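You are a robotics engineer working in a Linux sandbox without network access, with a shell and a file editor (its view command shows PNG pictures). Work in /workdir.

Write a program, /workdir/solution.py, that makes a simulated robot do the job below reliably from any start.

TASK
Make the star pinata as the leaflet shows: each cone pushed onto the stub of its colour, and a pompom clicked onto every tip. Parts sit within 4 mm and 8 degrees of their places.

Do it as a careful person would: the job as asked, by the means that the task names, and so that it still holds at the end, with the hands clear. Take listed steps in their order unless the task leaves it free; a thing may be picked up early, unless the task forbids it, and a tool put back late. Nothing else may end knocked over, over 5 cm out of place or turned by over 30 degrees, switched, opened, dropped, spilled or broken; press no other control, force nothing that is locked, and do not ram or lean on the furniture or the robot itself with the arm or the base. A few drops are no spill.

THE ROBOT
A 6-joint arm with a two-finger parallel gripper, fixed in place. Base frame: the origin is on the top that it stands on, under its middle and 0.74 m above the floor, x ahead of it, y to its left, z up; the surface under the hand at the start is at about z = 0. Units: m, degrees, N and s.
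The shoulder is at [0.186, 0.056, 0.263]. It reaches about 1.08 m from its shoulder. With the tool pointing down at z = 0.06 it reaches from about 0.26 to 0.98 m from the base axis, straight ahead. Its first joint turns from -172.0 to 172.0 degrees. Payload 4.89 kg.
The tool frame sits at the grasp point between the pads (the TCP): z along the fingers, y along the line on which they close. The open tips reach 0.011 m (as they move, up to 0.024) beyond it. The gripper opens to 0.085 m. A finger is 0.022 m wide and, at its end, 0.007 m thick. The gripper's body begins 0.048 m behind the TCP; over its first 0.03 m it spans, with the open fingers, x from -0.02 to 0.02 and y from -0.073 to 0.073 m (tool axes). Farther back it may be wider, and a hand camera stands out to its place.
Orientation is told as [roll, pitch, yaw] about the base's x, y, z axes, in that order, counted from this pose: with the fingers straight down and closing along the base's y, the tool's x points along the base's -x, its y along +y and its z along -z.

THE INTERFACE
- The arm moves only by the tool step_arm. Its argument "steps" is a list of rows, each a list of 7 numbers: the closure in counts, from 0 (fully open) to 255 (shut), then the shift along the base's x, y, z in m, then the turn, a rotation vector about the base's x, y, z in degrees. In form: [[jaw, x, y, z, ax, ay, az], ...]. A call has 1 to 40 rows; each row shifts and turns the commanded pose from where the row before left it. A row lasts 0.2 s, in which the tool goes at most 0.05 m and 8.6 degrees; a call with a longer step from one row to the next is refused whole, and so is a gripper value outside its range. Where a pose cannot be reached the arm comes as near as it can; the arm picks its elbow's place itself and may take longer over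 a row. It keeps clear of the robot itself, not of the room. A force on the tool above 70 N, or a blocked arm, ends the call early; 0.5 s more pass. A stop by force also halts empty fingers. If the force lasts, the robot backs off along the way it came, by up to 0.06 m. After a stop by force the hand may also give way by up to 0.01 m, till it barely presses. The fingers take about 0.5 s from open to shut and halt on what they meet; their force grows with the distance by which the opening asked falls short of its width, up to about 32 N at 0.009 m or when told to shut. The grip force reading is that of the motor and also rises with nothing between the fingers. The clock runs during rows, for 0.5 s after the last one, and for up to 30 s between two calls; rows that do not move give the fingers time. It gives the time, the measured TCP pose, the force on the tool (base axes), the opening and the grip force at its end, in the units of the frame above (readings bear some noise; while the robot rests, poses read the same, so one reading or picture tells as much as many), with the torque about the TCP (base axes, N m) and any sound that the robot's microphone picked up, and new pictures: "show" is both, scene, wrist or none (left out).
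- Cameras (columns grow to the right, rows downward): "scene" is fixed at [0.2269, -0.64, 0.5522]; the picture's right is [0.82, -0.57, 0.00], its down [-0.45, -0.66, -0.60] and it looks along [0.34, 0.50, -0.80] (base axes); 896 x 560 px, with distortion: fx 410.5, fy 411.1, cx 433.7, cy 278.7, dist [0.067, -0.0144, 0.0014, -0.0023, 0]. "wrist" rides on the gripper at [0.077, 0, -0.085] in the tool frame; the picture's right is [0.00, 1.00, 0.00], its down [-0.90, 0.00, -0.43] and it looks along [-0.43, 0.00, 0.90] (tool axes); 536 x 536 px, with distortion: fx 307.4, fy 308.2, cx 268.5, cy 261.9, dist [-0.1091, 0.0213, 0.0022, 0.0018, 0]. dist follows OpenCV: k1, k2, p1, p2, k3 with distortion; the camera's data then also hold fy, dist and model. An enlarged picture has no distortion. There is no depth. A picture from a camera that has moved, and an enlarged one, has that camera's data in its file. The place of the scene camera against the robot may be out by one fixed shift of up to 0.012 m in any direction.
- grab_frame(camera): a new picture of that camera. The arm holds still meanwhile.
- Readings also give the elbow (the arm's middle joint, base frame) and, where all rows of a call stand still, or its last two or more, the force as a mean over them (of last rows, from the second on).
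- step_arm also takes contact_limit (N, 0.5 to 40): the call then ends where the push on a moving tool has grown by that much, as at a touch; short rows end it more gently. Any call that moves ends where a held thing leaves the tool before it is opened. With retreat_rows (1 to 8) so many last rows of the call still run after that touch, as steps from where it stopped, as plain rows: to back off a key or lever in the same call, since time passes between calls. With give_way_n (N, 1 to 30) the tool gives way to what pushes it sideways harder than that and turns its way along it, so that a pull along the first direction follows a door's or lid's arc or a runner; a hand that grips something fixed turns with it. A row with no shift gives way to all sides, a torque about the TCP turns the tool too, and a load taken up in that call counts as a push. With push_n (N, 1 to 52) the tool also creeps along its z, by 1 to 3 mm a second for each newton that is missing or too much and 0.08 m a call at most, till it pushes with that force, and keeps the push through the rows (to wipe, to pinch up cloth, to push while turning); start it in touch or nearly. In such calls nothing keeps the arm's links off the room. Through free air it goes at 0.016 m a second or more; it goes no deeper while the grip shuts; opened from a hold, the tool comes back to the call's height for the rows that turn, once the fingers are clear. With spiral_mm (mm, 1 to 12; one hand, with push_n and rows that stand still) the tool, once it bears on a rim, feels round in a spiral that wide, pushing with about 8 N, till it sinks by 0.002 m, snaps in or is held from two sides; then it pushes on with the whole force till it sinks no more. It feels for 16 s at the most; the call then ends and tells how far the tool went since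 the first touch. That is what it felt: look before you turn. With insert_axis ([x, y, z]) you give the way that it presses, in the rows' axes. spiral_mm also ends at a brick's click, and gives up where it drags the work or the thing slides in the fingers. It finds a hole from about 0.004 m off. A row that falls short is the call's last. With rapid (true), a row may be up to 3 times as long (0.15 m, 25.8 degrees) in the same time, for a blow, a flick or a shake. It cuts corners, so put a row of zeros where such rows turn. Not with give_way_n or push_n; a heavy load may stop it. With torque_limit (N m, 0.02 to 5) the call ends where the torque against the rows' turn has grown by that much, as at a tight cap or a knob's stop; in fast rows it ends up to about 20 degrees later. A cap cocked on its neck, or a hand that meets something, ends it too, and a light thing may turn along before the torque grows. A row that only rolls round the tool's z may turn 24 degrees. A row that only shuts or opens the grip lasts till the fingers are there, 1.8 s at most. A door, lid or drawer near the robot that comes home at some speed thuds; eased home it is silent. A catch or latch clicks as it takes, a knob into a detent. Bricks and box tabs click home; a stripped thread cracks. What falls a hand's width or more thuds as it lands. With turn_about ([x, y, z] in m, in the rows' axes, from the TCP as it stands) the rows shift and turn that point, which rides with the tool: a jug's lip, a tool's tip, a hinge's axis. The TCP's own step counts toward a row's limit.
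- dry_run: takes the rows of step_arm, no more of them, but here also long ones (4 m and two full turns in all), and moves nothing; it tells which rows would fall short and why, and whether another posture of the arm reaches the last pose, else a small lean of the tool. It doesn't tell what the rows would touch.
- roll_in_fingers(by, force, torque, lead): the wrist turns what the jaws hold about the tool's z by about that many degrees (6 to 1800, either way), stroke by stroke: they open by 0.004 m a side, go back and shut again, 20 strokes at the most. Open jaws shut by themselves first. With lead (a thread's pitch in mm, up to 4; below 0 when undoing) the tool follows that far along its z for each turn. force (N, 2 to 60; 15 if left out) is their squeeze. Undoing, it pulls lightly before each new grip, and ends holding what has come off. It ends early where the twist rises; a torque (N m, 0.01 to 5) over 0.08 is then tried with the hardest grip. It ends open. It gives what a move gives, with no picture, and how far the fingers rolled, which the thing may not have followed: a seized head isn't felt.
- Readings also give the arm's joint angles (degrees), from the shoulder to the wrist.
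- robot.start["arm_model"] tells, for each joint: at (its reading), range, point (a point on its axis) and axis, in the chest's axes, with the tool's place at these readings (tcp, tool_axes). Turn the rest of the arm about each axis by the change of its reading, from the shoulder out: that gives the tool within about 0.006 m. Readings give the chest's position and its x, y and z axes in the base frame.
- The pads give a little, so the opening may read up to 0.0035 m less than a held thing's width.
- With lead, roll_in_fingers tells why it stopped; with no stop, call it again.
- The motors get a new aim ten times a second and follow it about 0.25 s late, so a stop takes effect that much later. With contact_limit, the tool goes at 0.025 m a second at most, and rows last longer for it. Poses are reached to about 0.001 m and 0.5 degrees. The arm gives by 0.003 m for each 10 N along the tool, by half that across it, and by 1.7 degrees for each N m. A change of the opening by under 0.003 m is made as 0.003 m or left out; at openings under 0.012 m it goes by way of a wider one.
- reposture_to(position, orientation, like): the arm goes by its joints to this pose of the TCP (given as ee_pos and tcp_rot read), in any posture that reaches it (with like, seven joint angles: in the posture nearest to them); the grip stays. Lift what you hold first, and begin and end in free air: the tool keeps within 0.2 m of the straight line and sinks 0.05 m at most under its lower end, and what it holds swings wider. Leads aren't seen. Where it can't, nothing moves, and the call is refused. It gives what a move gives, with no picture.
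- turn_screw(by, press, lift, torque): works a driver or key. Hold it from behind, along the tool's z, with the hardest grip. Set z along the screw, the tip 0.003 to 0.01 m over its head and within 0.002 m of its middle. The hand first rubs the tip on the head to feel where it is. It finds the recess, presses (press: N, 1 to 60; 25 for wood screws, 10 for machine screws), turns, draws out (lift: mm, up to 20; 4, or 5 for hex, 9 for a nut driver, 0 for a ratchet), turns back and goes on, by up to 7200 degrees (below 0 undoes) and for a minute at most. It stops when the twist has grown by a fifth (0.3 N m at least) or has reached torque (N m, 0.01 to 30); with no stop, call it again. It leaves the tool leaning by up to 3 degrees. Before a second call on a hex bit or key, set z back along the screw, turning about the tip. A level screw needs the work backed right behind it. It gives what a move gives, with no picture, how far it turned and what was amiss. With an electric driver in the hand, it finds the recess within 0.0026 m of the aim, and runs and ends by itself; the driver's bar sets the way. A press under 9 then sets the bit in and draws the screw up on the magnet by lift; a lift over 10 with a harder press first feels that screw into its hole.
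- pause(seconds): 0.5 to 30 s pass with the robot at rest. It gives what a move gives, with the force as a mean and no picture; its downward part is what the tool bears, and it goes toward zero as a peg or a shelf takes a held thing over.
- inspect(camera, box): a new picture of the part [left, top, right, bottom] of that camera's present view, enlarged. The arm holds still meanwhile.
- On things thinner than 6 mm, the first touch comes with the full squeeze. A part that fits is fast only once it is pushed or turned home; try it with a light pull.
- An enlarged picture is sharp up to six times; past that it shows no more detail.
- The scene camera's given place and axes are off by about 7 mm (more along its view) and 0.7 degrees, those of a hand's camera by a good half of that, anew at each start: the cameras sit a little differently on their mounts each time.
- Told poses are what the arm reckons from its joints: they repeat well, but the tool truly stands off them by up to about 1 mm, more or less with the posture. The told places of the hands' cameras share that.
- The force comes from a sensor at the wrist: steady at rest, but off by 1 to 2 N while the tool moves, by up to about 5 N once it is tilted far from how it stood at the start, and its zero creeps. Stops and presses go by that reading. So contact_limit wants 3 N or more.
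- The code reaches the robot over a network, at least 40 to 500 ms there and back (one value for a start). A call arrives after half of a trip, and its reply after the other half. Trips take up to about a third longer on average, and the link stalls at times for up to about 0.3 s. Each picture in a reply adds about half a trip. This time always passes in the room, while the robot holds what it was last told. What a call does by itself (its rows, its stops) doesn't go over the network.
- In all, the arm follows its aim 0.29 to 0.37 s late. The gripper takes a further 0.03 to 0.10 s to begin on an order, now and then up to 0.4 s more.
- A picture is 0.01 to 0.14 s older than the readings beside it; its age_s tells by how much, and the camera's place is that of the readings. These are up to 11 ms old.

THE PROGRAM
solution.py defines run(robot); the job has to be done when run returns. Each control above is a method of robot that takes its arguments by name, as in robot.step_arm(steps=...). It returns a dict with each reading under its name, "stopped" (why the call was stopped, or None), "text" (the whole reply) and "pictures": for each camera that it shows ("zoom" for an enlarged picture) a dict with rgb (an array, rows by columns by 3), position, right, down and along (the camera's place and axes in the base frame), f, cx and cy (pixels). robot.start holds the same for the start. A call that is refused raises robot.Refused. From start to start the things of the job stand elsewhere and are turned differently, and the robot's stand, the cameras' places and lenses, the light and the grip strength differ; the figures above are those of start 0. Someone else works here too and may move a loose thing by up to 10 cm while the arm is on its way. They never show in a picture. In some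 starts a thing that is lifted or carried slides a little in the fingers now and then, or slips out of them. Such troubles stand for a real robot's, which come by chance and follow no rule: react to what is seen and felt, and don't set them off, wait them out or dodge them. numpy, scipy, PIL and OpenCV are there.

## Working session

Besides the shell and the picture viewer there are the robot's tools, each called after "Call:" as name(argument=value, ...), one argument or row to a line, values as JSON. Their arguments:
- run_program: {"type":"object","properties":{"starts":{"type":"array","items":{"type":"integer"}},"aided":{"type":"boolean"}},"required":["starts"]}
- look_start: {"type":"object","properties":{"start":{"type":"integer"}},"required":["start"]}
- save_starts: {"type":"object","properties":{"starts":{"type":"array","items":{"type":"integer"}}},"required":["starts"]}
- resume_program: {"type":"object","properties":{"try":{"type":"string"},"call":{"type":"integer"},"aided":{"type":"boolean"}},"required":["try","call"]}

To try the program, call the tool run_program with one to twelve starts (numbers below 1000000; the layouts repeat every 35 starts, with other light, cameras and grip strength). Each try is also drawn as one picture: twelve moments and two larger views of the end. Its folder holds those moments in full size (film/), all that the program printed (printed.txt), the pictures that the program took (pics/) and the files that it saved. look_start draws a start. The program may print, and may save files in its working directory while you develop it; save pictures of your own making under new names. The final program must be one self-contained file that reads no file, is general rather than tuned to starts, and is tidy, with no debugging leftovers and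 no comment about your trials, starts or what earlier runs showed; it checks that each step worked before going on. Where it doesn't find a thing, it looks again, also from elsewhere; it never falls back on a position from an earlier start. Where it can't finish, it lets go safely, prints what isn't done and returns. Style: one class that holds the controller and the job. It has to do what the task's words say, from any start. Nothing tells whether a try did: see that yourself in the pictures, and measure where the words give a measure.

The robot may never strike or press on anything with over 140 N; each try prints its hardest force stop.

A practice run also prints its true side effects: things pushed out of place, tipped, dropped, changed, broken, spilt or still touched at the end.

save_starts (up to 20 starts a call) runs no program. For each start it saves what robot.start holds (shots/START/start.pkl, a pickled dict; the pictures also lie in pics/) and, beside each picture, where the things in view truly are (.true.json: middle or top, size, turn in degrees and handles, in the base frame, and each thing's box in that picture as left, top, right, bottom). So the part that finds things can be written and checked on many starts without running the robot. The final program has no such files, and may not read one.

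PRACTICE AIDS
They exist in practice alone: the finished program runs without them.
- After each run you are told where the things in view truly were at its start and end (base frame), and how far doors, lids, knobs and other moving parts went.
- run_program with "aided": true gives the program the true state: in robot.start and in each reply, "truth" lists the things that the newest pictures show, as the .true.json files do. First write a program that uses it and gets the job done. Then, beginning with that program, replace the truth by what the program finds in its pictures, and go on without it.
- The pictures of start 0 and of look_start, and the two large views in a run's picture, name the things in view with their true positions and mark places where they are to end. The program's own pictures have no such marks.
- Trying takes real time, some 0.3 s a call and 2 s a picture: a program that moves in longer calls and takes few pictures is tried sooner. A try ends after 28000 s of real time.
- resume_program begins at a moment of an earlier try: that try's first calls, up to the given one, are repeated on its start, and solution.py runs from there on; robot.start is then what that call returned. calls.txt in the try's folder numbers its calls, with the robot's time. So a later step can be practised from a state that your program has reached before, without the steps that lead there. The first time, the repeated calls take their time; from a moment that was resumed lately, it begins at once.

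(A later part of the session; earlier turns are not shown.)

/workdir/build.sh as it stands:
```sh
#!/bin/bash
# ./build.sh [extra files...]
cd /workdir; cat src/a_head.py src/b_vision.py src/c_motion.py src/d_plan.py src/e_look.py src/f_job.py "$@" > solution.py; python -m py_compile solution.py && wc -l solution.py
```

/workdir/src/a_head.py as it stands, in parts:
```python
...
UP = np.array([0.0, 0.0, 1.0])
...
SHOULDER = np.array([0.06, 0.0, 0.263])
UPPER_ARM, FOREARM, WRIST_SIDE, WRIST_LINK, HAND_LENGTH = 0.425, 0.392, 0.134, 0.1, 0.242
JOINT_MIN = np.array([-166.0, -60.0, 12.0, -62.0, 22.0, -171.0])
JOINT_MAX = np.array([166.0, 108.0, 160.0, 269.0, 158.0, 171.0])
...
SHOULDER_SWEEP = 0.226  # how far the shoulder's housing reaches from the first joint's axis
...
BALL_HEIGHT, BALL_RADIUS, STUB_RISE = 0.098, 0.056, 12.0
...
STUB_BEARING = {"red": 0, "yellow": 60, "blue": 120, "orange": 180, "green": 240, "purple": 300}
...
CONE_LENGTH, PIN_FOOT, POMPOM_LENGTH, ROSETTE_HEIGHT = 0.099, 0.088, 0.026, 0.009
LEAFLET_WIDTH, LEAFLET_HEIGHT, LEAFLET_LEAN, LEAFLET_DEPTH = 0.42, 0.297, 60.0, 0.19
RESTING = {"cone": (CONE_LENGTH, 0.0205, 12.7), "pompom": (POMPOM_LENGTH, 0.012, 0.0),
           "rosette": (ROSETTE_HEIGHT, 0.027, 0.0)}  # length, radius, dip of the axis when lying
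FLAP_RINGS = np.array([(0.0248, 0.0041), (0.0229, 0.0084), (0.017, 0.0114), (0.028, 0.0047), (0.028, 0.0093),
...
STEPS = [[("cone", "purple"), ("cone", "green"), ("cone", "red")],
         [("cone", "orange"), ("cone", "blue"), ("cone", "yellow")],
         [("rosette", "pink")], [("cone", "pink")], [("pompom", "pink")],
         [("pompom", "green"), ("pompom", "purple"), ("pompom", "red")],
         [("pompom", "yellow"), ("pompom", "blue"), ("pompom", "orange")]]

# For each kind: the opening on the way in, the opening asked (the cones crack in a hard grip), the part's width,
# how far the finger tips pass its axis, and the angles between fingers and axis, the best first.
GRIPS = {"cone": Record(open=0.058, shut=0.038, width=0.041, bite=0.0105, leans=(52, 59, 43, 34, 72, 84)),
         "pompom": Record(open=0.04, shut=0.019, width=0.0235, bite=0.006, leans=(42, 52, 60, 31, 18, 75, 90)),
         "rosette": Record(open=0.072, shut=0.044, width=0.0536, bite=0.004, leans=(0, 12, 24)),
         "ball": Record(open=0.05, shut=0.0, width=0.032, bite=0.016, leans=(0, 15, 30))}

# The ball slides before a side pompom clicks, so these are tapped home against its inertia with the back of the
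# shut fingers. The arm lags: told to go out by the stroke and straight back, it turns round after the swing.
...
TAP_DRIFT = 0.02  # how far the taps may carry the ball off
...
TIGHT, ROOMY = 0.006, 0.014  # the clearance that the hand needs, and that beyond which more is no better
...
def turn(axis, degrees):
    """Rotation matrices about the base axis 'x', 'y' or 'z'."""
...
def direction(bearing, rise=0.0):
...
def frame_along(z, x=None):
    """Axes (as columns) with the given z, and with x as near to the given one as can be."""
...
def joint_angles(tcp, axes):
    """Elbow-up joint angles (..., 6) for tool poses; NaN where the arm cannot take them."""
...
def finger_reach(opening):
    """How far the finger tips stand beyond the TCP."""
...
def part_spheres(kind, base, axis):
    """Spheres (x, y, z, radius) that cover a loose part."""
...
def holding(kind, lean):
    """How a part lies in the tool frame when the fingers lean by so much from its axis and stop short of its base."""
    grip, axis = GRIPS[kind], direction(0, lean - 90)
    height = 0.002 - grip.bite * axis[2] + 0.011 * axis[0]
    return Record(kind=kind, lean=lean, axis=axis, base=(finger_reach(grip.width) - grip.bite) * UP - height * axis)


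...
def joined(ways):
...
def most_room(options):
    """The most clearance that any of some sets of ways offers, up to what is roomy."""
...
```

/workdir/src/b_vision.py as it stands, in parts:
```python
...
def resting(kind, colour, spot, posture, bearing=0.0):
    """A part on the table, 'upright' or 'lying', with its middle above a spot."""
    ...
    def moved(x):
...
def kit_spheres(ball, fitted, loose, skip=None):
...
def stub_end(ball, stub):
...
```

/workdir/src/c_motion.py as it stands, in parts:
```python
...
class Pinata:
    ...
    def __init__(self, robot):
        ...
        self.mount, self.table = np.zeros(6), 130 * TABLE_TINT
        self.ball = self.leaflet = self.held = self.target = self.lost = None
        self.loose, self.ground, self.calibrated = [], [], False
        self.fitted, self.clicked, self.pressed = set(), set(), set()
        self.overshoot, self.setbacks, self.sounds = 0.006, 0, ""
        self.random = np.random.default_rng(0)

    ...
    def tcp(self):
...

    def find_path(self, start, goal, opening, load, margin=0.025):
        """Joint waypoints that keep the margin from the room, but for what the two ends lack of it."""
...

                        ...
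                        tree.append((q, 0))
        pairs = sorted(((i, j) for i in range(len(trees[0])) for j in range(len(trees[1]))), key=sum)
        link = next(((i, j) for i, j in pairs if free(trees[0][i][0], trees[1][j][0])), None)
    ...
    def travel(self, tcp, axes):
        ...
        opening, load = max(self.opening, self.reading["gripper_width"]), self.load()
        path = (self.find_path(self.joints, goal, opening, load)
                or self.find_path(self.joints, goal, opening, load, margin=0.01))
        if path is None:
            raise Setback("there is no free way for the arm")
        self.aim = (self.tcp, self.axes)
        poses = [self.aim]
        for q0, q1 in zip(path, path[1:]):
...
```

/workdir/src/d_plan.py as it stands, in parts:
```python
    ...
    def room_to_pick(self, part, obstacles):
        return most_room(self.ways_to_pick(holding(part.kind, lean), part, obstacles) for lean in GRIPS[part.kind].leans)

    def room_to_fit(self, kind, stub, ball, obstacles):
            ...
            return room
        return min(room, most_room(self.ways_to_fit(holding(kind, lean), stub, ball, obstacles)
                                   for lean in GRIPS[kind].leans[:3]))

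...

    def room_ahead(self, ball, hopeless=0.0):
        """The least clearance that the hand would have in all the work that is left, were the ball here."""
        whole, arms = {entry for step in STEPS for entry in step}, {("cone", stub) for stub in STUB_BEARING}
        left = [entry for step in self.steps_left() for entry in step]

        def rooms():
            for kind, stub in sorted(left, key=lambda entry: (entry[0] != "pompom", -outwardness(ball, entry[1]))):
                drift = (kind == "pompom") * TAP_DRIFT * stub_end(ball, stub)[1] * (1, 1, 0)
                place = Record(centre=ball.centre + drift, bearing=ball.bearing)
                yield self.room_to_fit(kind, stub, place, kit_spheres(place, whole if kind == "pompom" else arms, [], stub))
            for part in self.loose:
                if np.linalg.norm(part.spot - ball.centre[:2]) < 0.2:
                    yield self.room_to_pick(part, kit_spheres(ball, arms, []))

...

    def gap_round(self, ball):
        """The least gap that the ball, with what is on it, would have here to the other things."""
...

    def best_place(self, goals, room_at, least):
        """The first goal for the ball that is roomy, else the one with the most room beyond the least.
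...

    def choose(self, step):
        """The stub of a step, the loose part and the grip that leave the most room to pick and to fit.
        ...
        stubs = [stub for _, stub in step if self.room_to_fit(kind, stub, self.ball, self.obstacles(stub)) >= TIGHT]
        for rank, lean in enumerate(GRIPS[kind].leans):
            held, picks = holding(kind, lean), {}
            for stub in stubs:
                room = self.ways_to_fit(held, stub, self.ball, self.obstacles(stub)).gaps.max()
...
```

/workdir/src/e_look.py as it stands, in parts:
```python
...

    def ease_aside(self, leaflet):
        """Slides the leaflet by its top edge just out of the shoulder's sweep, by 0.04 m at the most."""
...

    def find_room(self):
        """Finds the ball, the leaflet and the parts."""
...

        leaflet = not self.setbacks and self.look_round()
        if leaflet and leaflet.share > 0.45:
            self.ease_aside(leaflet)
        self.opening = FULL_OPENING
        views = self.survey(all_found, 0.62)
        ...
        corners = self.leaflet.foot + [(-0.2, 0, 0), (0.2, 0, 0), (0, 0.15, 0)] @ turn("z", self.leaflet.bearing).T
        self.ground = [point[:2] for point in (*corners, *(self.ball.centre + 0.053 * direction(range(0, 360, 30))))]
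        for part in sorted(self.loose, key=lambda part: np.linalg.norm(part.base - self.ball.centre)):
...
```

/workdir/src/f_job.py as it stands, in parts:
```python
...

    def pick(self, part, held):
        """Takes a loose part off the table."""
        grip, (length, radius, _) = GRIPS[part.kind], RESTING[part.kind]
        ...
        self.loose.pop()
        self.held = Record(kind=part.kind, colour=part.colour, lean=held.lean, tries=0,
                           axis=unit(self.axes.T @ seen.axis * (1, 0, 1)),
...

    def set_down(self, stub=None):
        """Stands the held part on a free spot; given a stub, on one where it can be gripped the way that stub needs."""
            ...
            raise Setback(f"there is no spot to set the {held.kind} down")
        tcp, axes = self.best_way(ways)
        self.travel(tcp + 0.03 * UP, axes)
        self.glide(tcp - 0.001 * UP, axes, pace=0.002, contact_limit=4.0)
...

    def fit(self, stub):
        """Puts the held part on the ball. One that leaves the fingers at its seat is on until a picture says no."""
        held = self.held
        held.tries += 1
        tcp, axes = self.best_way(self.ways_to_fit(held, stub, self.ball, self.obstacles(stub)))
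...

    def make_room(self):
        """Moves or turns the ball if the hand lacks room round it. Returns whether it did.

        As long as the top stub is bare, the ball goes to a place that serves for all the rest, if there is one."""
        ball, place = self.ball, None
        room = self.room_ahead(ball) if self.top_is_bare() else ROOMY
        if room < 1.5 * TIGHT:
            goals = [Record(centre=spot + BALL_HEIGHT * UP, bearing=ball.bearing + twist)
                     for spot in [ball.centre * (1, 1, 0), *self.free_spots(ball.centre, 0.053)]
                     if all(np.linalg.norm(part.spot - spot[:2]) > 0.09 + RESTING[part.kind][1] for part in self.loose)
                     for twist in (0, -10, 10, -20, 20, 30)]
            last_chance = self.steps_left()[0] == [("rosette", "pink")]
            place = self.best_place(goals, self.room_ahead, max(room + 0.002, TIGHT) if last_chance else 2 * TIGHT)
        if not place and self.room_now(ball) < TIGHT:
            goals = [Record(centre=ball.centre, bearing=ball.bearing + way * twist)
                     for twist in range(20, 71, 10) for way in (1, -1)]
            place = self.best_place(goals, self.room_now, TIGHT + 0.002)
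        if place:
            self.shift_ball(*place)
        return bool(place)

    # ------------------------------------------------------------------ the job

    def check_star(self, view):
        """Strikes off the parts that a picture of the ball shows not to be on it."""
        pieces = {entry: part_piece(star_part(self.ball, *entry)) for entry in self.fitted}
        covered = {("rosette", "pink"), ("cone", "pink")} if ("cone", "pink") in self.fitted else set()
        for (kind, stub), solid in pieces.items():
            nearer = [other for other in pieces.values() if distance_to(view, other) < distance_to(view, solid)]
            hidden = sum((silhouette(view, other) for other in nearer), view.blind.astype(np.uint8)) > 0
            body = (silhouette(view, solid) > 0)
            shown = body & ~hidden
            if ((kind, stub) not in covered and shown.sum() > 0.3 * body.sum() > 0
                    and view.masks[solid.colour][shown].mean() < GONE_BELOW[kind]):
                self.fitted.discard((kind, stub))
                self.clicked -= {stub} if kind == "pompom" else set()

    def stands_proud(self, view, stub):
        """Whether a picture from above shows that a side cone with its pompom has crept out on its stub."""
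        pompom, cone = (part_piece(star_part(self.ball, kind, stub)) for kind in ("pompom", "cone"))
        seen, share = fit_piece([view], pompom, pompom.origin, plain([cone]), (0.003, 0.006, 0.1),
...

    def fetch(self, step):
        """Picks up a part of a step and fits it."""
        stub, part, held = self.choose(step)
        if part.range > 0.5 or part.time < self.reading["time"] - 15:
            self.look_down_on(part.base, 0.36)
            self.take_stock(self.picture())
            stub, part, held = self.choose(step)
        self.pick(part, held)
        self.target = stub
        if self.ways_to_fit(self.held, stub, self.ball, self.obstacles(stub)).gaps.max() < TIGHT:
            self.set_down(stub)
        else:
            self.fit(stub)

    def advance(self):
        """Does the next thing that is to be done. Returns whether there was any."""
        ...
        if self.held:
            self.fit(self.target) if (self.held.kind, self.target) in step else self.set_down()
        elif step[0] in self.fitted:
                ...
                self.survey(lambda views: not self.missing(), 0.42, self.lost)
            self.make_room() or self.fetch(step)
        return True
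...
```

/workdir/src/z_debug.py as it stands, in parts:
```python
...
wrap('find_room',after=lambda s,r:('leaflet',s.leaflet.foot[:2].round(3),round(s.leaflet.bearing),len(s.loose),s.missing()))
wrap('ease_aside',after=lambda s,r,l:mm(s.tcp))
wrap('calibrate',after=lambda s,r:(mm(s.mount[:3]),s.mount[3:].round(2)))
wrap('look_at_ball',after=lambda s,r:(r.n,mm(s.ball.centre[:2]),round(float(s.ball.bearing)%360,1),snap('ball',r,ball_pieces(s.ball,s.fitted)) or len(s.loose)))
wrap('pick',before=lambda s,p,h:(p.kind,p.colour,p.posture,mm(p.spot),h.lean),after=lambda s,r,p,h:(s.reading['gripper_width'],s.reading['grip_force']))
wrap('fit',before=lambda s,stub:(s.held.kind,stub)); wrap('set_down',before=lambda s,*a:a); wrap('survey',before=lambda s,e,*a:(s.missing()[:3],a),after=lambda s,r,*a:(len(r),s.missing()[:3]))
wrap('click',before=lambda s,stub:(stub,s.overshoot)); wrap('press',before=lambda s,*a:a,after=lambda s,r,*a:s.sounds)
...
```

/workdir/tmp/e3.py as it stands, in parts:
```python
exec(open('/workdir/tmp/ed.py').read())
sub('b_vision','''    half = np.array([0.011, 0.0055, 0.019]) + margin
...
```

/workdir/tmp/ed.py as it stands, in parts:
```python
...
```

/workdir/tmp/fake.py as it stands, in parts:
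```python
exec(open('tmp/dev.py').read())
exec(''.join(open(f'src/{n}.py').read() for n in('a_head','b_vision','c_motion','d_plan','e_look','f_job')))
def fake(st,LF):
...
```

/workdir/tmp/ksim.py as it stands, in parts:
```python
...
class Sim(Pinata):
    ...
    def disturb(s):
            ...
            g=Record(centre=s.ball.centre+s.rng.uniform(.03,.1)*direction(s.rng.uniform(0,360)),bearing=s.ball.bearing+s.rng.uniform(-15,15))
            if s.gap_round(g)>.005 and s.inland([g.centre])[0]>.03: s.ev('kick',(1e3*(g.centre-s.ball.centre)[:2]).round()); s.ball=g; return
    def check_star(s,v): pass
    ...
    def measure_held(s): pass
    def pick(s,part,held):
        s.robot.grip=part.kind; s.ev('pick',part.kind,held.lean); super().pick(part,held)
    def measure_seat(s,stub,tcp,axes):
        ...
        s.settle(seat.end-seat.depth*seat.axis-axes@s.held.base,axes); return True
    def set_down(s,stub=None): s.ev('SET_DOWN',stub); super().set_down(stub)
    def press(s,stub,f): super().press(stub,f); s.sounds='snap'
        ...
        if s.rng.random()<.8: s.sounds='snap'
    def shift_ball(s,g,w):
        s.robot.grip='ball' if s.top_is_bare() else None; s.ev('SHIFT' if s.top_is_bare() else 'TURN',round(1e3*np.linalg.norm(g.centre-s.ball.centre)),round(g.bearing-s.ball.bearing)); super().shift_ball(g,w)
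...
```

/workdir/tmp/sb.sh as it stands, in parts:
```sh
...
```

```bash
cd /workdir && export OMP_NUM_THREADS=1 OPENBLAS_NUM_THREADS=1; cat > tmp/t_far.py <<'E'
__name__='x'; exec(open('/workdir/tmp/ksim.py').read())
s=Sim(25,0); CUR[0]=s; p=max(s.loose,key=lambda p:np.linalg.norm(p.spot-SHOULDER[:2])); print(s.ball.centre,[(q.kind,q.spot) for q in s.loose])
lf=s.leaflet
for tag in ('none','noleaf'):
  if tag=='noleaf': s.leaflet=Record(foot=np.array([9,9,0.]),bearing=0)
  for q3 in (12,8):
    JOINT_MIN[2]=q3
    for bite,up in ((.0105,0),(.006,0),(.004,0),(.004,.006)):
        GRIPS['cone'].bite=bite
        out=[]
        for l in (43,48,52,56,59,63):
            h=holding('cone',l); h.base=h.base-up*h.axis; w=s.ways_to_pick(h,p,kit_spheres(None,set(),[])); out.append('%d:%.0f(%d)'%(l,1e3*w.gaps.max(),(w.gaps>0).sum()))
        print(tag,q3,bite,up,*out)
E
python tmp/t_far.py; python - <<'E'
import cv2,numpy as np
cv2.imwrite('/workdir/tmp/a.png',cv2.imread('/workdir/shots/25/pics/000_scene.png'))
E
```

```text
[ 0.557 -0.142  0.098] [('cone', array([ 0.276, -0.063])), ('cone', array([ 0.767, -0.262])), ('cone', array([ 0.393, -0.015])), ('cone', array([ 1.036, -0.431])), ('cone', array([0.305, 0.198])), ('cone', array([ 0.692, -0.354])), ('cone', array([ 0.341, -0.19 ])), ('rosette', array([ 0.963, -0.239])), ('pompom', array([ 0.837, -0.517])), ('pompom', array([ 0.878, -0.281])), ('pompom', array([ 0.887, -0.366])), ('pompom', array([0.475, 0.076])), ('pompom', array([ 0.429, -0.085])), ('pompom', array([ 0.641, -0.038])), ('pompom', array([0.42 , 0.173]))]
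none 12 0.0105 0 43:-1000(0) 48:-1000(0) 52:-1000(0) 56:-1000(0) 59:-1000(0) 63:-1000(0)
none 12 0.006 0 43:-1000(0) 48:35(1) 52:21(1) 56:4(1) 59:-2(0) 63:-1000(0)
none 12 0.004 0 43:-1000(0) 48:35(1) 52:21(1) 56:4(1) 59:-2(0) 63:-1000(0)
none 12 0.004 0.006 43:-1000(0) 48:41(2) 52:24(1) 56:7(1) 59:-0(0) 63:-16(0)
none 8 0.0105 0 43:-1000(0) 48:35(1) 52:-1000(0) 56:6(1) 59:-1000(0) 63:-1000(0)
none 8 0.006 0 43:-1000(0) 48:35(2) 52:21(1) 56:4(1) 59:-2(0) 63:-22(0)
none 8 0.004 0 43:-1000(0) 48:35(2) 52:21(1) 56:4(1) 59:-2(0) 63:-22(0)
none 8 0.004 0.006 43:49(1) 48:41(2) 52:24(1) 56:7(1) 59:-0(0) 63:-16(0)
noleaf 12 0.0105 0 43:-1000(0) 48:-1000(0) 52:-1000(0) 56:-1000(0) 59:-1000(0) 63:-1000(0)
noleaf 12 0.006 0 43:-1000(0) 48:35(1) 52:27(1) 56:13(1) 59:-2(0) 63:-1000(0)
noleaf 12 0.004 0 43:-1000(0) 48:35(1) 52:27(1) 56:13(1) 59:-2(0) 63:-1000(0)
noleaf 12 0.004 0.006 43:-1000(0) 48:41(2) 52:33(1) 56:19(1) 59:4(1) 63:-16(0)
noleaf 8 0.0105 0 43:-1000(0) 48:35(1) 52:-1000(0) 56:13(1) 59:-1000(0) 63:-1000(0)
noleaf 8 0.006 0 43:-1000(0) 48:35(2) 52:27(1) 56:13(1) 59:-2(0) 63:-22(0)
noleaf 8 0.004 0 43:-1000(0) 48:35(2) 52:27(1) 56:13(1) 59:-2(0) 63:-22(0)
noleaf 8 0.004 0.006 43:49(1) 48:41(2) 52:33(1) 56:19(1) 59:4(1) 63:-16(0)
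```

View /workdir/tmp/a.png

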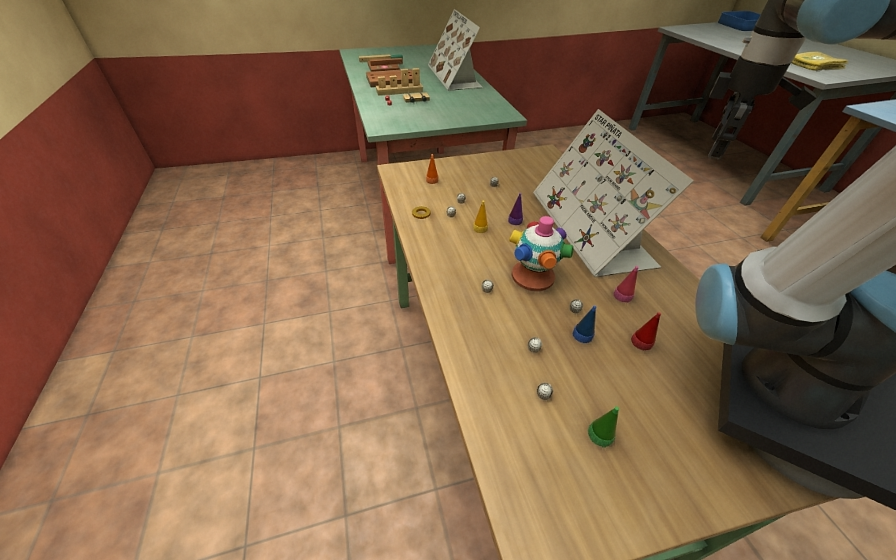

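```bash
cd /workdir && export OMP_NUM_THREADS=1 OPENBLAS_NUM_THREADS=1; cp -r src src_ctx7a; python - <<'E'
exec(open('/workdir/tmp/ed.py').read())
sub('a_head','''         [("pompom", "yellow"), ("pompom", "blue"), ("pompom", "orange")]]
''','''         [("pompom", "yellow"), ("pompom", "blue"), ("pompom", "orange")]]
WHOLE, ARMS = {entry for step in STEPS for entry in step}, {("cone", stub) for stub in STUB_BEARING}
''')
sub('a_head','leans=(52, 59, 43, 34, 72, 84)),','leans=(52, 59, 43, 34, 72, 84, 49)),')
sub('a_head','''         "ball": Record(open=0.05, shut=0.0, width=0.032, bite=0.016, leans=(0, 15, 30))}
''','''         "ball": Record(open=0.05, shut=0.0, width=0.032, bite=0.016, leans=(0, 15, 30))}
SHALLOW_BITES = {("cone", 49): 0.004}  # a grip with the very tips, for the edge of the arm's reach
''')
sub('a_head','''    height = 0.002 - grip.bite * axis[2] + 0.011 * axis[0]
    return Record(kind=kind, lean=lean, axis=axis, base=(finger_reach(grip.width) - grip.bite) * UP - height * axis)
''','''    bite = SHALLOW_BITES.get((kind, lean), grip.bite)
    height = max(0.002 - bite * axis[2], 0.002) + 0.011 * axis[0]
    return Record(kind=kind, lean=lean, axis=axis, base=(finger_reach(grip.width) - bite) * UP - height * axis)


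def grips_for(kind):
    return [holding(kind, lean) for lean in GRIPS[kind].leans]
''')
sub('a_head','max(0.002 - bite * axis[2], 0.002)','0.002 - bite * axis[2]')
sub('a_head','JOINT_MIN = np.array([-166.0, -60.0, 12.0,','JOINT_MIN = np.array([-166.0, -60.0, 10.0,')
sub('a_head','''LEAFLET_WIDTH, LEAFLET_HEIGHT, LEAFLET_LEAN, LEAFLET_DEPTH = 0.42, 0.297, 60.0, 0.19
''','''LEAFLET_WIDTH, LEAFLET_HEIGHT, LEAFLET_LEAN, LEAFLET_DEPTH = 0.42, 0.297, 60.0, 0.19
LEAFLET_PLAY, LEAFLET_SWING = 0.024, 21.0  # how far it may be slid along and back, and turned, out of the arm's way
''')
open('/workdir/src/b_vision.py','a').write('''

def swung_back(leaflet, done, twist):
    """The leaflet once its end near the robot, turned back by so many degrees already, is turned back to twist.

    Its middle gives way only in the first third of the swing."""
    axes = turn("z", leaflet.bearing)
    side = np.sign((leaflet.foot - SHOULDER) @ axes[:, 0])
    shift = LEAFLET_PLAY * np.diff(np.minimum(3 * np.array([done, twist]) / LEAFLET_SWING, 1)) * axes @ (side, 1, 0)
    bearing = leaflet.bearing - side * (twist - done)
    return Record(foot=leaflet.foot + shift + (axes - turn("z", bearing)) @ (0, 0.085, 0), bearing=bearing)


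def top_edge(leaflet):
    """The tool pose that holds the leaflet by the middle of its top edge. The tool's x points to the near end."""
    board = turn("z", leaflet.bearing) @ frame_along(direction(90, LEAFLET_LEAN), (1, 0, 0))
    edge = leaflet.foot + LEAFLET_HEIGHT * board[:, 2]
    return edge, frame_along(-board[:, 2], np.sign((SHOULDER - edge) @ board[:, 0]) * board[:, 0])
''')
sub('c_motion','self.ball = self.leaflet = self.held = self.target = self.lost = None','self.ball = self.leaflet = self.held = self.lost = None')
sub('c_motion','self.overshoot, self.setbacks, self.sounds = 0.006, 0, ""','self.overshoot, self.swung, self.setbacks, self.sounds = 0.006, 0.0, 0, ""')
between('e_look','    def ease_aside(self, leaflet):','    def find_room(self):','''    def swing_leaflet(self, leaflet, twist):
        """Turns the leaflet's near end back, out of the arm's way. It has to be found anew afterwards."""
        edge, axes = top_edge(leaflet)
        self.leaflet, self.opening = leaflet, 0.05
        try:
            self.travel(edge - 0.07 * axes[:, 2], axes)
            self.settle(edge, axes)
            self.set_fingers(0.0)
            goal, self.swung = swung_back(leaflet, self.swung, twist), twist
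            self.send(self.rows_through([self.aim, top_edge(goal)], 0.003, 1.0), contact_limit=25.0)
        finally:
            self.leaflet = None
            self.let_go(0.05)
            self.glide(self.aim[0] + 0.1 * UP)

    def free_shoulder(self):
        """Sees to it that the leaflet stands outside the sweep of the shoulder."""
        leaflet = self.look_round()
        for twist in np.linspace(0, LEAFLET_SWING / 3, 6) if leaflet and leaflet.share > 0.45 else [0.0]:
            edge, axes = top_edge(swung_back(leaflet, 0.0, twist)) if leaflet else (np.zeros(3), np.eye(3))
            if np.linalg.norm(edge + LEAFLET_WIDTH / 2 * axes[:, 0] - SHOULDER) > SHOULDER_SWEEP:
                break
        if twist:
            self.swing_leaflet(leaflet, twist)

''')
between('e_look','''        leaflet = self.look_round()
        for twist''','    def find_room(self):','''        leaflet = self.look_round()
        if not leaflet or leaflet.share < 0.45:
            return
        for twist in np.linspace(0, LEAFLET_SWING / 3, 6):
            edge, axes = top_edge(swung_back(leaflet, 0.0, twist))
            if np.linalg.norm(edge + LEAFLET_WIDTH / 2 * axes[:, 0] - SHOULDER) > SHOULDER_SWEEP:
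                break
        if twist:
            self.swing_leaflet(leaflet, twist)

''')
sub('e_look','''        leaflet = not self.setbacks and self.look_round()
        if leaflet and leaflet.share > 0.45:
            self.ease_aside(leaflet)
''','''        if not self.setbacks and not self.calibrated:
            self.free_shoulder()
''')
sub('e_look','self.ground = [point[:2] for point in','self.ground += [point[:2] for point in')
# planning
sub('d_plan','''        return most_room(self.ways_to_pick(holding(part.kind, lean), part, obstacles) for lean in GRIPS[part.kind].leans)
''','''        return most_room(self.ways_to_pick(held, part, obstacles) for held in grips_for(part.kind))

    def in_the_way(self, part):
        """The fewest loose parts that have to go for the hand to get at another."""
        others = [other for other in self.loose if other is not part]
        gaps = np.array([joined([self.ways_to_pick(held, part, kit_spheres(self.ball, self.fitted, present))
                                 for held in grips_for(part.kind)]).gaps
                         for present in [[]] + [[other] for other in others]])
        barring = gaps[1:] < np.minimum(gaps[0], 1.5 * TIGHT)
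        way = np.argmin(np.where(gaps[0] >= TIGHT, barring.sum(0) - gaps[0], np.inf))
        return [other for other, bars in zip(others, barring[:, way]) if bars]

    def swing_for(self, part):
        """How far the leaflet has to be turned back for the arm to pass it to a part, or None if that is no help."""
        leaflet, nothing, kit = self.leaflet, kit_spheres(None, set(), []), self.obstacles()[1:]
        best, most = None, self.room_to_pick(part, nothing) + 0.002
        for twist in np.arange(LEAFLET_SWING, self.swung + 3, -3.5)[::-1]:
            self.leaflet = swung_back(leaflet, self.swung, twist)
            if (leaflet_distance(self.leaflet, kit[:, :3]) - kit[:, 3]).min() < 0.005:
                break
            room = self.room_to_pick(part, nothing)
            if room > most:
                best, most = twist, room
        self.leaflet = leaflet
        return best
''')
sub('d_plan','''        return min(room, most_room(self.ways_to_fit(holding(kind, lean), stub, ball, obstacles)
                                   for lean in GRIPS[kind].leans[:3]))''','''        return min(room, most_room(self.ways_to_fit(held, stub, ball, obstacles) for held in grips_for(kind)[:3]))''')
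between('d_plan','    def room_ahead(self','    def gap_round','''    def room_ahead(self, ball, hopeless=0.0):
        """The least clearance that the hand would have in all the fitting that is left, were the ball here."""
        left, least = [entry for step in self.steps_left() for entry in step], ROOMY
        for kind, stub in sorted(left, key=lambda entry: (entry[0] != "pompom", -outwardness(ball, entry[1]))):
            drift = (kind == "pompom") * TAP_DRIFT * stub_end(ball, stub)[1] * (1, 1, 0)
            place = Record(centre=ball.centre + drift, bearing=ball.bearing)
            star = kit_spheres(place, WHOLE if kind == "pompom" else ARMS, [], stub)
            least = min(least, self.room_to_fit(kind, stub, place, star))
            if least <= hopeless:
                break
        return least

''')
sub('d_plan','''    def best_place(self, goals, room_at, least):''','''    def other_spots(self):
        """Free places for the bare ball, the nearest first."""
        return [Record(centre=spot + BALL_HEIGHT * UP, bearing=self.ball.bearing + twist)
                for spot in [self.ball.centre * (1, 1, 0), *self.free_spots(self.ball.centre, 0.053)]
                if all(np.linalg.norm(part.spot - spot[:2]) > 0.09 + RESTING[part.kind][1] for part in self.loose)
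                for twist in (0, -10, 10, -20, 20, 30)]

    def other_bearings(self):
        """Places of the ball turned on its spot, the least turned first."""
        return [Record(centre=self.ball.centre, bearing=self.ball.bearing + way * twist)
                for twist in range(20, 71, 10) for way in (1, -1)]

    def best_place(self, goals, room_at, least):''')
sub('d_plan','''        for rank, lean in enumerate(GRIPS[kind].leans):
            held, picks = holding(kind, lean), {}
''','''        for rank, held in enumerate(grips_for(kind)):
            picks = {}
''')
# job
sub('f_job','''    def pick(self, part, held):
        """Takes a loose part off the table."""''','''    def look_again(self, part):
        """A loose part as a fresh picture from above shows it."""
        if part.range > 0.5 or part.time < self.reading["time"] - 15:
            self.look_down_on(part.base, 0.36)
            self.take_stock(self.picture())
        for other in self.loose:
            if (other.kind, other.colour) == (part.kind, part.colour) and np.linalg.norm(other.spot - part.spot) < 0.03:
                return other
        self.lost = part.base
        raise Setback(f"the {part.kind} is not where it was")

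    def pick(self, part, held, stub=None):
        """Takes a loose part off the table, for a stub or only to move it."""''')
sub('f_job','lean=held.lean, tries=0,','lean=held.lean, stub=stub, tries=0,')
between('f_job','    def set_down(self, stub=None):','        tcp, axes = self.best_way(ways)\n','''    def set_down(self, suits=lambda part: True):
        """Stands the held part on a near spot that suits, clear of the star and easy to pick from."""
        held, obstacles, spots = self.held, self.obstacles(), self.free_spots(self.tcp, 0.04)[::2]
        star = kit_spheres(self.ball, WHOLE, self.loose)
        gaps = (np.linalg.norm(spots[:, None, :2] - star[:, :2], axis=-1) - star[:, 3]).min(1)
        costs = np.linalg.norm(spots - self.tcp, axis=1) - 3 * np.minimum(gaps, 0.09)
        for spot in spots[gaps > 0.04][np.argsort(costs[gaps > 0.04])]:
            part = resting(held.kind, held.colour, spot, "upright" if held.lean < 65 else "lying")
            ways = self.ways_to_pick(held, part, obstacles)
            if ways.gaps.max() > 0.008 and self.room_to_pick(part, star) >= ROOMY and suits(part):
                break
        else:
            raise Setback(f"there is no spot to set the {held.kind} down")
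''')
between('f_job','    def make_room(self):','    # ------------------------------------------------------------------ the job','''    def make_room(self):
        """Moves or turns the ball if the hand lacks room round it. Returns whether it did.

        As long as the top stub is bare, the ball goes to a place that serves for all the rest, if there is one."""
        room, place = self.room_ahead(self.ball) if self.top_is_bare() else ROOMY, None
        if room < 1.5 * TIGHT:
            least = max(room + 0.002, TIGHT) if self.steps_left()[0] == [("rosette", "pink")] else 2 * TIGHT
            place = self.best_place(self.other_spots(), self.room_ahead, least)
        if not place and self.room_now(self.ball) < TIGHT:
            place = self.best_place(self.other_bearings(), self.room_now, TIGHT + 0.002)
        if place:
            self.shift_ball(*place)
        return bool(place)

    def relocate(self, part, suits=lambda part: True):
        """Takes a loose part to a better spot, if the hand can get at it. Returns whether it did."""
        if self.room_to_pick(part, self.obstacles(part)) < TIGHT:
            return False
        part = self.look_again(part)
        self.pick(part, max(grips_for(part.kind),
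                            key=lambda held: most_room([self.ways_to_pick(held, part, self.obstacles(part))])))
        self.set_down(suits)
        return True

    def free(self, part):
        """Takes a part to a better spot, or else moves what bars the way to it. Returns whether anything was moved."""
        def room_beside(ball, _=None, loose=()):
            return self.room_to_pick(part, kit_spheres(ball, self.fitted, loose))

        twist = room_beside(None) < 1.5 * TIGHT and self.swing_for(part)
        if twist:
            self.swing_leaflet(self.leaflet, twist)
            return True
        if self.relocate(part):
            return True
        room = room_beside(self.ball)
        if room >= TIGHT:
            return any(self.relocate(other, lambda moved: room_beside(self.ball, loose=[moved]) >= room)
                       for other in self.in_the_way(part))
        goals = self.other_spots() if self.top_is_bare() else self.other_bearings()
        place = room_beside(None) > TIGHT and self.best_place(goals, room_beside, TIGHT + 0.002)
        if place:
            self.shift_ball(*place)
        return bool(place)

    def clear_way(self, step):
        """Sees to it that each loose part can be picked when it is due. Returns whether anything was moved."""
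        awkward = [part for part in self.loose if 1.5 * TIGHT > self.room_to_pick(
            part, kit_spheres(self.ball, WHOLE if part.kind == "pompom" else ARMS | self.fitted, []))]
        due = [part for entry in step for part in self.parts_for(*entry)]
        if all(self.room_to_pick(part, self.obstacles(part)) < TIGHT for part in due):
            awkward += due
        return any(self.free(part) for part in awkward)

''')
between('f_job','    def fetch(self, step):','    def advance(self):','''    def fetch(self, step):
        """Picks up a part of a step and fits it, or sets it down where it can be gripped the way its stub needs."""
        self.look_again(self.choose(step)[1])
        stub, part, held = self.choose(step)
        self.pick(part, held, stub)
        if self.ways_to_fit(self.held, stub, self.ball, self.obstacles(stub)).gaps.max() >= TIGHT:
            self.fit()
            return
        grips = [grip for grip in grips_for(part.kind)[:5]
                 if self.ways_to_fit(grip, stub, self.ball, self.obstacles(stub)).gaps.max() > TIGHT]
        self.set_down(lambda moved: not grips or most_room(self.ways_to_pick(grip, moved, self.obstacles())
                                                           for grip in grips) > 0.008)

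''')
sub('f_job','''    def fit(self, stub):
        """Puts the held part on the ball. One that leaves the fingers at its seat is on until a picture says no."""
        held = self.held
''','''    def fit(self):
        """Puts the held part on the ball. One that leaves the fingers at its seat is on until a picture says no."""
        held, stub = self.held, self.held.stub
''')
sub('f_job','self.fit(self.target) if (self.held.kind, self.target) in step else self.set_down()','self.fit() if (self.held.kind, self.held.stub) in step else self.set_down()')
sub('f_job','self.make_room() or self.fetch(step)','self.clear_way(step) or self.make_room() or self.fetch(step)')
sub('z_debug',"wrap('ease_aside',after=lambda s,r,l:mm(s.tcp))","wrap('swing_leaflet',before=lambda s,l,t:(mm(l.foot[:2]),round(l.bearing,1),s.swung,t),after=lambda s,r,l,t:mm(s.tcp))")
sub('z_debug',"before=lambda s,p,h:(p.kind,p.colour,p.posture,mm(p.spot),h.lean),after=lambda s,r,p,h:","before=lambda s,p,h,*a:(p.kind,p.colour,p.posture,mm(p.spot),h.lean,a),after=lambda s,r,p,h,*a:")
sub('z_debug',"wrap('fit',before=lambda s,stub:(s.held.kind,stub)); wrap('set_down',before=lambda s,*a:a);","wrap('fit',before=lambda s:(s.held.kind,s.held.stub)); wrap('set_down',after=lambda s,r,*a:mm(s.loose[-1].spot));")
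s=open('/workdir/tmp/ksim.py').read()
s=s.replace('''    def pick(s,part,held):
        s.robot.grip=part.kind; s.ev('pick',part.kind,held.lean); super().pick(part,held)''','''    def pick(s,part,held,stub=None):
        s.robot.grip=part.kind; s.ev('pick',part.kind,held.lean); super().pick(part,held,stub)
    def swing_leaflet(s,l,t):
        s.ev('SWING',t); g=swung_back(l,s.swung,t); s.robot.grip=None; super().swing_leaflet(l,t); s.leaflet=g''')
s=s.replace("def set_down(s,stub=None): s.ev('SET_DOWN',stub); super().set_down(stub)","def set_down(s,*a): s.ev('DOWN',s.held.kind,s.held.stub); super().set_down(*a)")
open('/workdir/tmp/ksim.py','w').write(s)
E
sed -i 's/shift_ball/shift_ball\\|swing_leaflet (\\|set_down/' tmp/sb.sh
(python tmp/ksim.py 0 0 7 13 24 25  > tmp/k1.txt 2>&1 &  python tmp/ksim.py 0 0 10 28 30 33 > tmp/k2.txt 2>&1 ; wait); cut -c1-530 tmp/k1.txt tmp/k2.txt
```

```text
7 0 OK  cpu 202 slow 19 t 822 [(0, 'SHIFT', 122, 0), (0, 'DOWN', 'cone', None), (0, 'DOWN', 'pompom', None), (1, 'SHIFT', 0, -20), (5, 'SHIFT', 128, 0), (10, 'DOWN', 'pompom', None), (13, 'DOWN', 'pompom', 'blue'), (13, 'SB', 'there is no free way for the arm', ['fit', 'measure_seat', 'travel']), (13, 'SB', 'there is no free way for the arm', ['look_down_on', 'go_and_look', 'travel'])] 42
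13 0 OK  cpu 17 slow 3 t 598 [(0, 'SWING', np.float64(3.5)), (0, 'DOWN', 'pompom', None), (0, 'SHIFT', 20, 20)] 3
24 0 OK  cpu 18 slow 1 t 602 [(0, 'SHIFT', 28, -20), (1, 'DOWN', 'cone', 'purple'), (2, 'DOWN', 'cone', None)] 3
25 0 OK  cpu 33 slow 11 t 591 [(0, 'SHIFT', 20, 0), (0, 'SHIFT', 0, 20)] 2
Not finished, as the camera cannot get a view. Not done: cone on purple, cone on orange, cone on blue, cone on yellow, rosette on pink, cone on pink, pompom on pink, pompom on green, pompom on purple, pompom on red, pompom on yellow, pompom on blue, pompom on orange
10 0 FAIL cpu 57 slow 7 t 281 [(0, 'SHIFT', 89, -20), (0, 'DOWN', 'cone', None), (1, 'SHIFT', 0, -30), (2, 'SHIFT', 0, -30), (2, 'SB', 'the camera cannot get a view', ['fit', 'measure_seat', 'sight_poses']), (2, 'DOWN', 'cone', 'purple')] 21
28 0 OK  cpu 18 slow 3 t 611 [(0, 'SWING', np.float64(7.0)), (0, 'DOWN', 'pompom', None), (0, 'SHIFT', 20, 20), (13, 'DOWN', 'pompom', None)] 4
30 0 OK  cpu 30 slow 7 t 636 [(0, 'SHIFT', 57, 0), (0, 'DOWN', 'cone', None), (0, 'DOWN', 'pompom', None), (0, 'SHIFT', 40, 10)] 4
33 0 OK  cpu 42 slow 20 t 680 [(0, 'SWING', np.float64(14.0)), (0, 'SHIFT', 100, 30), (0, 'DOWN', 'cone', None), (0, 'SHIFT', 28, 0), (0, 'DOWN', 'rosette', None), (0, 'SHIFT', 20, 0)] 7
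```

```bash
cd /workdir && export OMP_NUM_THREADS=1 OPENBLAS_NUM_THREADS=1; cat > tmp/t_sight.py <<'E'
__name__='x'; exec(open('/workdir/tmp/ksim.py').read())
st=int(sys.argv[1]); key=sys.argv[2]; s=Sim(st,int(sys.argv[3]) if len(sys.argv)>3 else 0); CUR[0]=s
while True:
    try:
        if not s.advance(): break
    except Setback as e:
        if key in str(e): break
d={k:v for k,v in vars(s).items() if k not in('robot','lens','reading')}; d['reading']=s.reading; d['bot']={k:v for k,v in vars(s.robot).items() if k not in('start','sim')}
pickle.dump(d,open(f'tmp/ks{st}.pkl','wb')); print(s.events[-12:],s.ball,s.held,s.joints)
E
python tmp/t_sight.py 10 view & python tmp/t_sight.py 7 'free way'; wait
```

```text
[(0, 'SHIFT', 89, -20), (0, 'pick', 'cone', 43), (0, 'DOWN', 'cone', None), (0, 'pick', 'cone', 43), (0, 'DOWN', 'cone', None), (0, 'pick', 'cone', 34), (1, 'SHIFT', 0, -30), (1, 'pick', 'cone', 43), (2, 'SHIFT', 0, -30), (2, 'pick', 'cone', 59), (2, 'SB', 'the camera cannot get a view', ['fit', 'measure_seat', 'sight_poses'])] namespace(centre=array([ 0.727, -0.169,  0.098]), bearing=-244.0) namespace(kind='cone', colour='purple', lean=59, stub='purple', tries=1, axis=array([ 0.8572, -0.    , -0.515 ]), base=array([-0.0144,  0.    ,  0.0203])) [-96.3785  32.0678 129.583  104.908   69.9121  12.6937]
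[(7, 'pick', 'cone', 52), (8, 'pick', 'pompom', 42), (9, 'pick', 'pompom', 42), (10, 'pick', 'pompom', 52), (10, 'DOWN', 'pompom', None), (10, 'pick', 'pompom', 42), (11, 'pick', 'pompom', 52), (12, 'pick', 'pompom', 42), (13, 'pick', 'pompom', 18), (13, 'DOWN', 'pompom', 'blue'), (13, 'pick', 'pompom', 52), (13, 'SB', 'there is no free way for the arm', ['fit', 'measure_seat', 'travel'])] namespace(centre=array([ 0.571 , -0.4132,  0.098 ]), bearing=-197.17801737835117) namespace(kind='pompom', colour='white', lean=52, stub='blue', tries=1, axis=array([ 0.788 , -0.    , -0.6157]), base=array([-0.0113,  0.    ,  0.0266])) [-36.484   56.6467 107.8553 213.3846  69.4263 162.947 ]
```

```bash
cd /workdir && export OMP_NUM_THREADS=1 OPENBLAS_NUM_THREADS=1; cat > tmp/t_sight2.py <<'E'
__name__='x'; exec(open('/workdir/tmp/ksim.py').read())
def restore(st):
    s=Sim(st,0); CUR[0]=s; d=pickle.load(open(f'tmp/ks{st}.pkl','rb')); vars(s.robot).update(d.pop('bot')); vars(s).update(d); return s
for st in (10,7):
    s=restore(st); stub=s.held.stub; w=s.ways_to_fit(s.held,stub,s.ball,s.obstacles(stub)); seat=seat_of(s.ball,s.held.kind,stub)
    print(st,seat.axis,'now gap',s.clearance(s.joints,s.opening,s.obstacles(),s.load()))
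    for k in np.flatnonzero(w.gaps>0):
        try: r=s.sight_poses(w.tcp[k],w.axes[k],seat); r=[(joint_angles(p,w.axes[k]).round(0),(1e3*s.clearance(joint_angles(p,w.axes[k]),s.opening,s.obstacles(),s.load())).round()) for p in r]
        except Setback: r=None
        print(k,'%.0f'%(1e3*w.gaps[k]),joint_angles(w.tcp[k],w.axes[k]).round(0),r)
E
python tmp/t_sight2.py
```

```text
10 [0.547  0.8109 0.2079] now gap [0.0232]
20 2 [-14.  56.  51.  84. 102. 105.] None
21 9 [-14.  64.  37.  68. 101. 101.] None
7 [ 0.2199 -0.9663  0.134 ] now gap [0.0137]
22 101 [-68.  66.  36.  69.  54. 162.] [(array([-65.,  72.,  14.,  55.,  53., 165.]), array([69.])), (array([-73.,  71.,  33.,  69.,  57., 157.]), array([66.]))]
23 101 [-69.  67.  36.  65.  48. 152.] [(array([-67.,  71.,  18.,  53.,  46., 154.]), array([69.])), (array([-74.,  73.,  31.,  63.,  50., 147.]), array([66.]))]
24 92 [-71.  70.  34.  58.  42. 139.] [(array([-70.,  70.,  21.,  47.,  42., 140.]), array([69.])), (array([-74.,  81.,  22.,  55.,  45., 136.]), array([18.]))]
```

```bash
cd /workdir && export OMP_NUM_THREADS=1 OPENBLAS_NUM_THREADS=1; python - <<'E'
exec(open('/workdir/tmp/ed.py').read())
between('d_plan','    def gap_round(self, ball):','    def other_bearings','''    def barring(self, goal, things):
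        """Those of the loose parts, or the leaflet, that the ball would come too near on its way to a goal."""
        swept = np.array([kit_spheres(place, self.fitted, [])[1:] for place in places_between(self.ball, goal)])
        found = []
        for thing in things:
            if thing is self.leaflet:
                gaps = leaflet_distance(thing, swept[..., :3])
            else:
                spheres = part_spheres(thing.kind, thing.base, thing.axis)
                gaps = (np.linalg.norm(swept[:, :, None, :3] - spheres[:, :3], axis=-1) - spheres[:, 3]).min(-1)
            gaps = (gaps - swept[..., 3]).min(1)
            if gaps.min() < min(0.012, gaps[0] - 0.002):
                found.append(thing)
        return found

    def other_spots(self):
        """Places on the table for the ball, first those that are near and have no loose part on the way."""
        spots = np.array([self.ball.centre * (1, 1, 0), *self.free_spots(self.ball.centre, 0.053)])
        costs = np.linalg.norm(spots - spots[0], axis=1)
        for part in self.loose:
            passing = np.linspace(spots[0], spots, 9)[1:, :, :2] - part.spot
            costs += 0.15 * (np.linalg.norm(passing, axis=-1).min(0) < 0.075 + RESTING[part.kind][1])
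        return [Record(centre=spot + BALL_HEIGHT * UP, bearing=self.ball.bearing + twist)
                for spot in spots[np.argsort(costs)] for twist in (0, -10, 10, -20, 20, 30)]

''')
between('d_plan','    def best_place(self, goals, room_at, least):','    def choose(self','''    def best_place(self, goals, room_at, least):
        """The first goal for the ball that is roomy, else the one with the most room beyond the least.

        Returns it with the ways to take the ball there, or None."""
        fixed = [self.leaflet] + [part for part in self.loose if self.room_to_pick(part, self.obstacles(part)) < TIGHT]
        best = None
        for goal in goals:
            room = room_at(goal, least)
            ways = room > least and not self.barring(goal, fixed) and self.ways_to_shift(goal)
            if ways and ways.gaps.max() >= TIGHT / 2:
                best, least = (goal, ways), room + 0.002
                if room >= ROOMY:
                    break
        return best

''')
between('f_job','    def make_room(self):','    def relocate(self','''    def move_ball(self, goals, room_at, least):
        """Takes the ball to the best of some goals, or first a part out of its way. Returns whether it did either."""
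        goal, ways = self.best_place(goals, room_at, least) or (None, None)
        barring = self.barring(goal, self.loose) if goal else []
        if barring:
            return self.relocate(barring[0], lambda moved: not self.barring(goal, [moved]))
        if goal:
            self.shift_ball(goal, ways)
        return bool(goal)

    def make_room(self):
        """Moves or turns the ball if the hand lacks room round it. Returns whether anything was moved.

        As long as the top stub is bare, the ball goes to a place that serves for all the rest, if there is one."""
        room = self.room_ahead(self.ball) if self.top_is_bare() else ROOMY
        if room < 1.5 * TIGHT and self.move_ball(self.other_spots(), self.room_ahead, max(room + 0.003, TIGHT)):
            return True
        return self.room_now(self.ball) < TIGHT and self.move_ball(self.other_bearings(), self.room_now, TIGHT + 0.002)

''')
between('f_job','''        place = room_beside(None) > TIGHT and''','    def clear_way','''        return room_beside(None) > TIGHT and self.move_ball(goals, room_beside, TIGHT + 0.002)

''')
# path finder: retrace
sub('c_motion','''        pairs = sorted(''','''        for q in self.trail[::-1]:
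            parent = next((k for k in range(len(trees[0]))[::-1] if free(trees[0][k][0], q)), None)
            trees[0] += [] if parent is None else [(q, parent)]
        pairs = sorted(''')
sub('c_motion','''        path = (self.find_path(self.joints, goal, opening, load)
                or self.find_path(self.joints, goal, opening, load, margin=0.01))
        if path is None:
            raise Setback("there is no free way for the arm")
        self.aim = (self.tcp, self.axes)
''','''        path = next(filter(None, (self.find_path(self.joints, goal, opening, load, margin)
                                  for margin in (0.025, 0.01, 0.003))), None)
        if path is None:
            raise Setback("there is no free way for the arm")
        self.aim, self.trail = (self.tcp, self.axes), path
''')
sub('c_motion','def find_path(self, start, goal, opening, load, margin=0.025):','def find_path(self, start, goal, opening, load, margin):')
sub('c_motion','self.loose, self.ground, self.calibrated = [], [], False','self.loose, self.ground, self.trail, self.calibrated = [], [], [], False')
s=open('/workdir/tmp/ksim.py').read()
s=s.replace("if s.gap_round(g)>.005 and","if not s.barring(g,[s.leaflet]+s.loose) and")
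open('/workdir/tmp/ksim.py','w').write(s)
E
(python tmp/ksim.py 0 0 7 13 24 25 17 > tmp/k1.txt 2>&1 &  python tmp/ksim.py 0 0 10 28 30 33 31 > tmp/k2.txt 2>&1 ; wait); cut -c1-530 tmp/k1.txt tmp/k2.txt
```

```text
7 0 OK  cpu 36 slow 8 t 812 [(0, 'SHIFT', 122, 0), (0, 'DOWN', 'cone', None), (0, 'DOWN', 'pompom', None), (0, 'SHIFT', 144, -20), (14, 'DOWN', 'pompom', 'blue')] 8
13 0 OK  cpu 17 slow 3 t 602 [(0, 'SWING', np.float64(3.5)), (0, 'DOWN', 'pompom', None), (0, 'SHIFT', 20, 20)] 3
24 0 OK  cpu 20 slow 1 t 602 [(0, 'SHIFT', 28, -20), (1, 'DOWN', 'cone', 'purple'), (2, 'DOWN', 'cone', None)] 3
25 0 OK  cpu 62 slow 41 t 596 [(0, 'SHIFT', 20, 0), (0, 'SHIFT', 0, 20)] 2
17 0 OK  cpu 121 slow 108 t 588 [(0, 'DOWN', 'pompom', None), (0, 'SHIFT', 117, -10), (14, 'TURN', 0, 20)] 3
10 0 OK  cpu 33 slow 8 t 754 [(0, 'SHIFT', 72, 0), (0, 'DOWN', 'cone', None), (0, 'SHIFT', 156, -20), (0, 'DOWN', 'pompom', None), (13, 'TURN', 0, 20), (14, 'TURN', 0, -20), (14, 'DOWN', 'pompom', 'blue')] 10
28 0 OK  cpu 17 slow 3 t 610 [(0, 'SWING', np.float64(7.0)), (0, 'DOWN', 'pompom', None), (0, 'SHIFT', 20, 20), (13, 'DOWN', 'pompom', None)] 4
30 0 OK  cpu 59 slow 7 t 628 [(0, 'SHIFT', 57, 0), (0, 'DOWN', 'cone', None), (0, 'DOWN', 'pompom', None), (0, 'SHIFT', 40, 10)] 4
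33 0 OK  cpu 62 slow 24 t 685 [(0, 'SWING', np.float64(14.0)), (0, 'SHIFT', 100, 30), (0, 'DOWN', 'cone', None), (0, 'SHIFT', 28, 0), (0, 'DOWN', 'rosette', None), (0, 'SHIFT', 20, 0)] 7
31 0 OK  cpu 40 slow 26 t 524 [(0, 'SHIFT', 82, -20)] 1
```

```bash
cd /workdir && export OMP_NUM_THREADS=1 OPENBLAS_NUM_THREADS=1; ./build.sh src/z_debug.py; (nohup python tmp/ksim.py 0.04 1 $(seq 4 34) > tmp/k1.txt 2>&1 &)
```

```text
2020 solution.py
```

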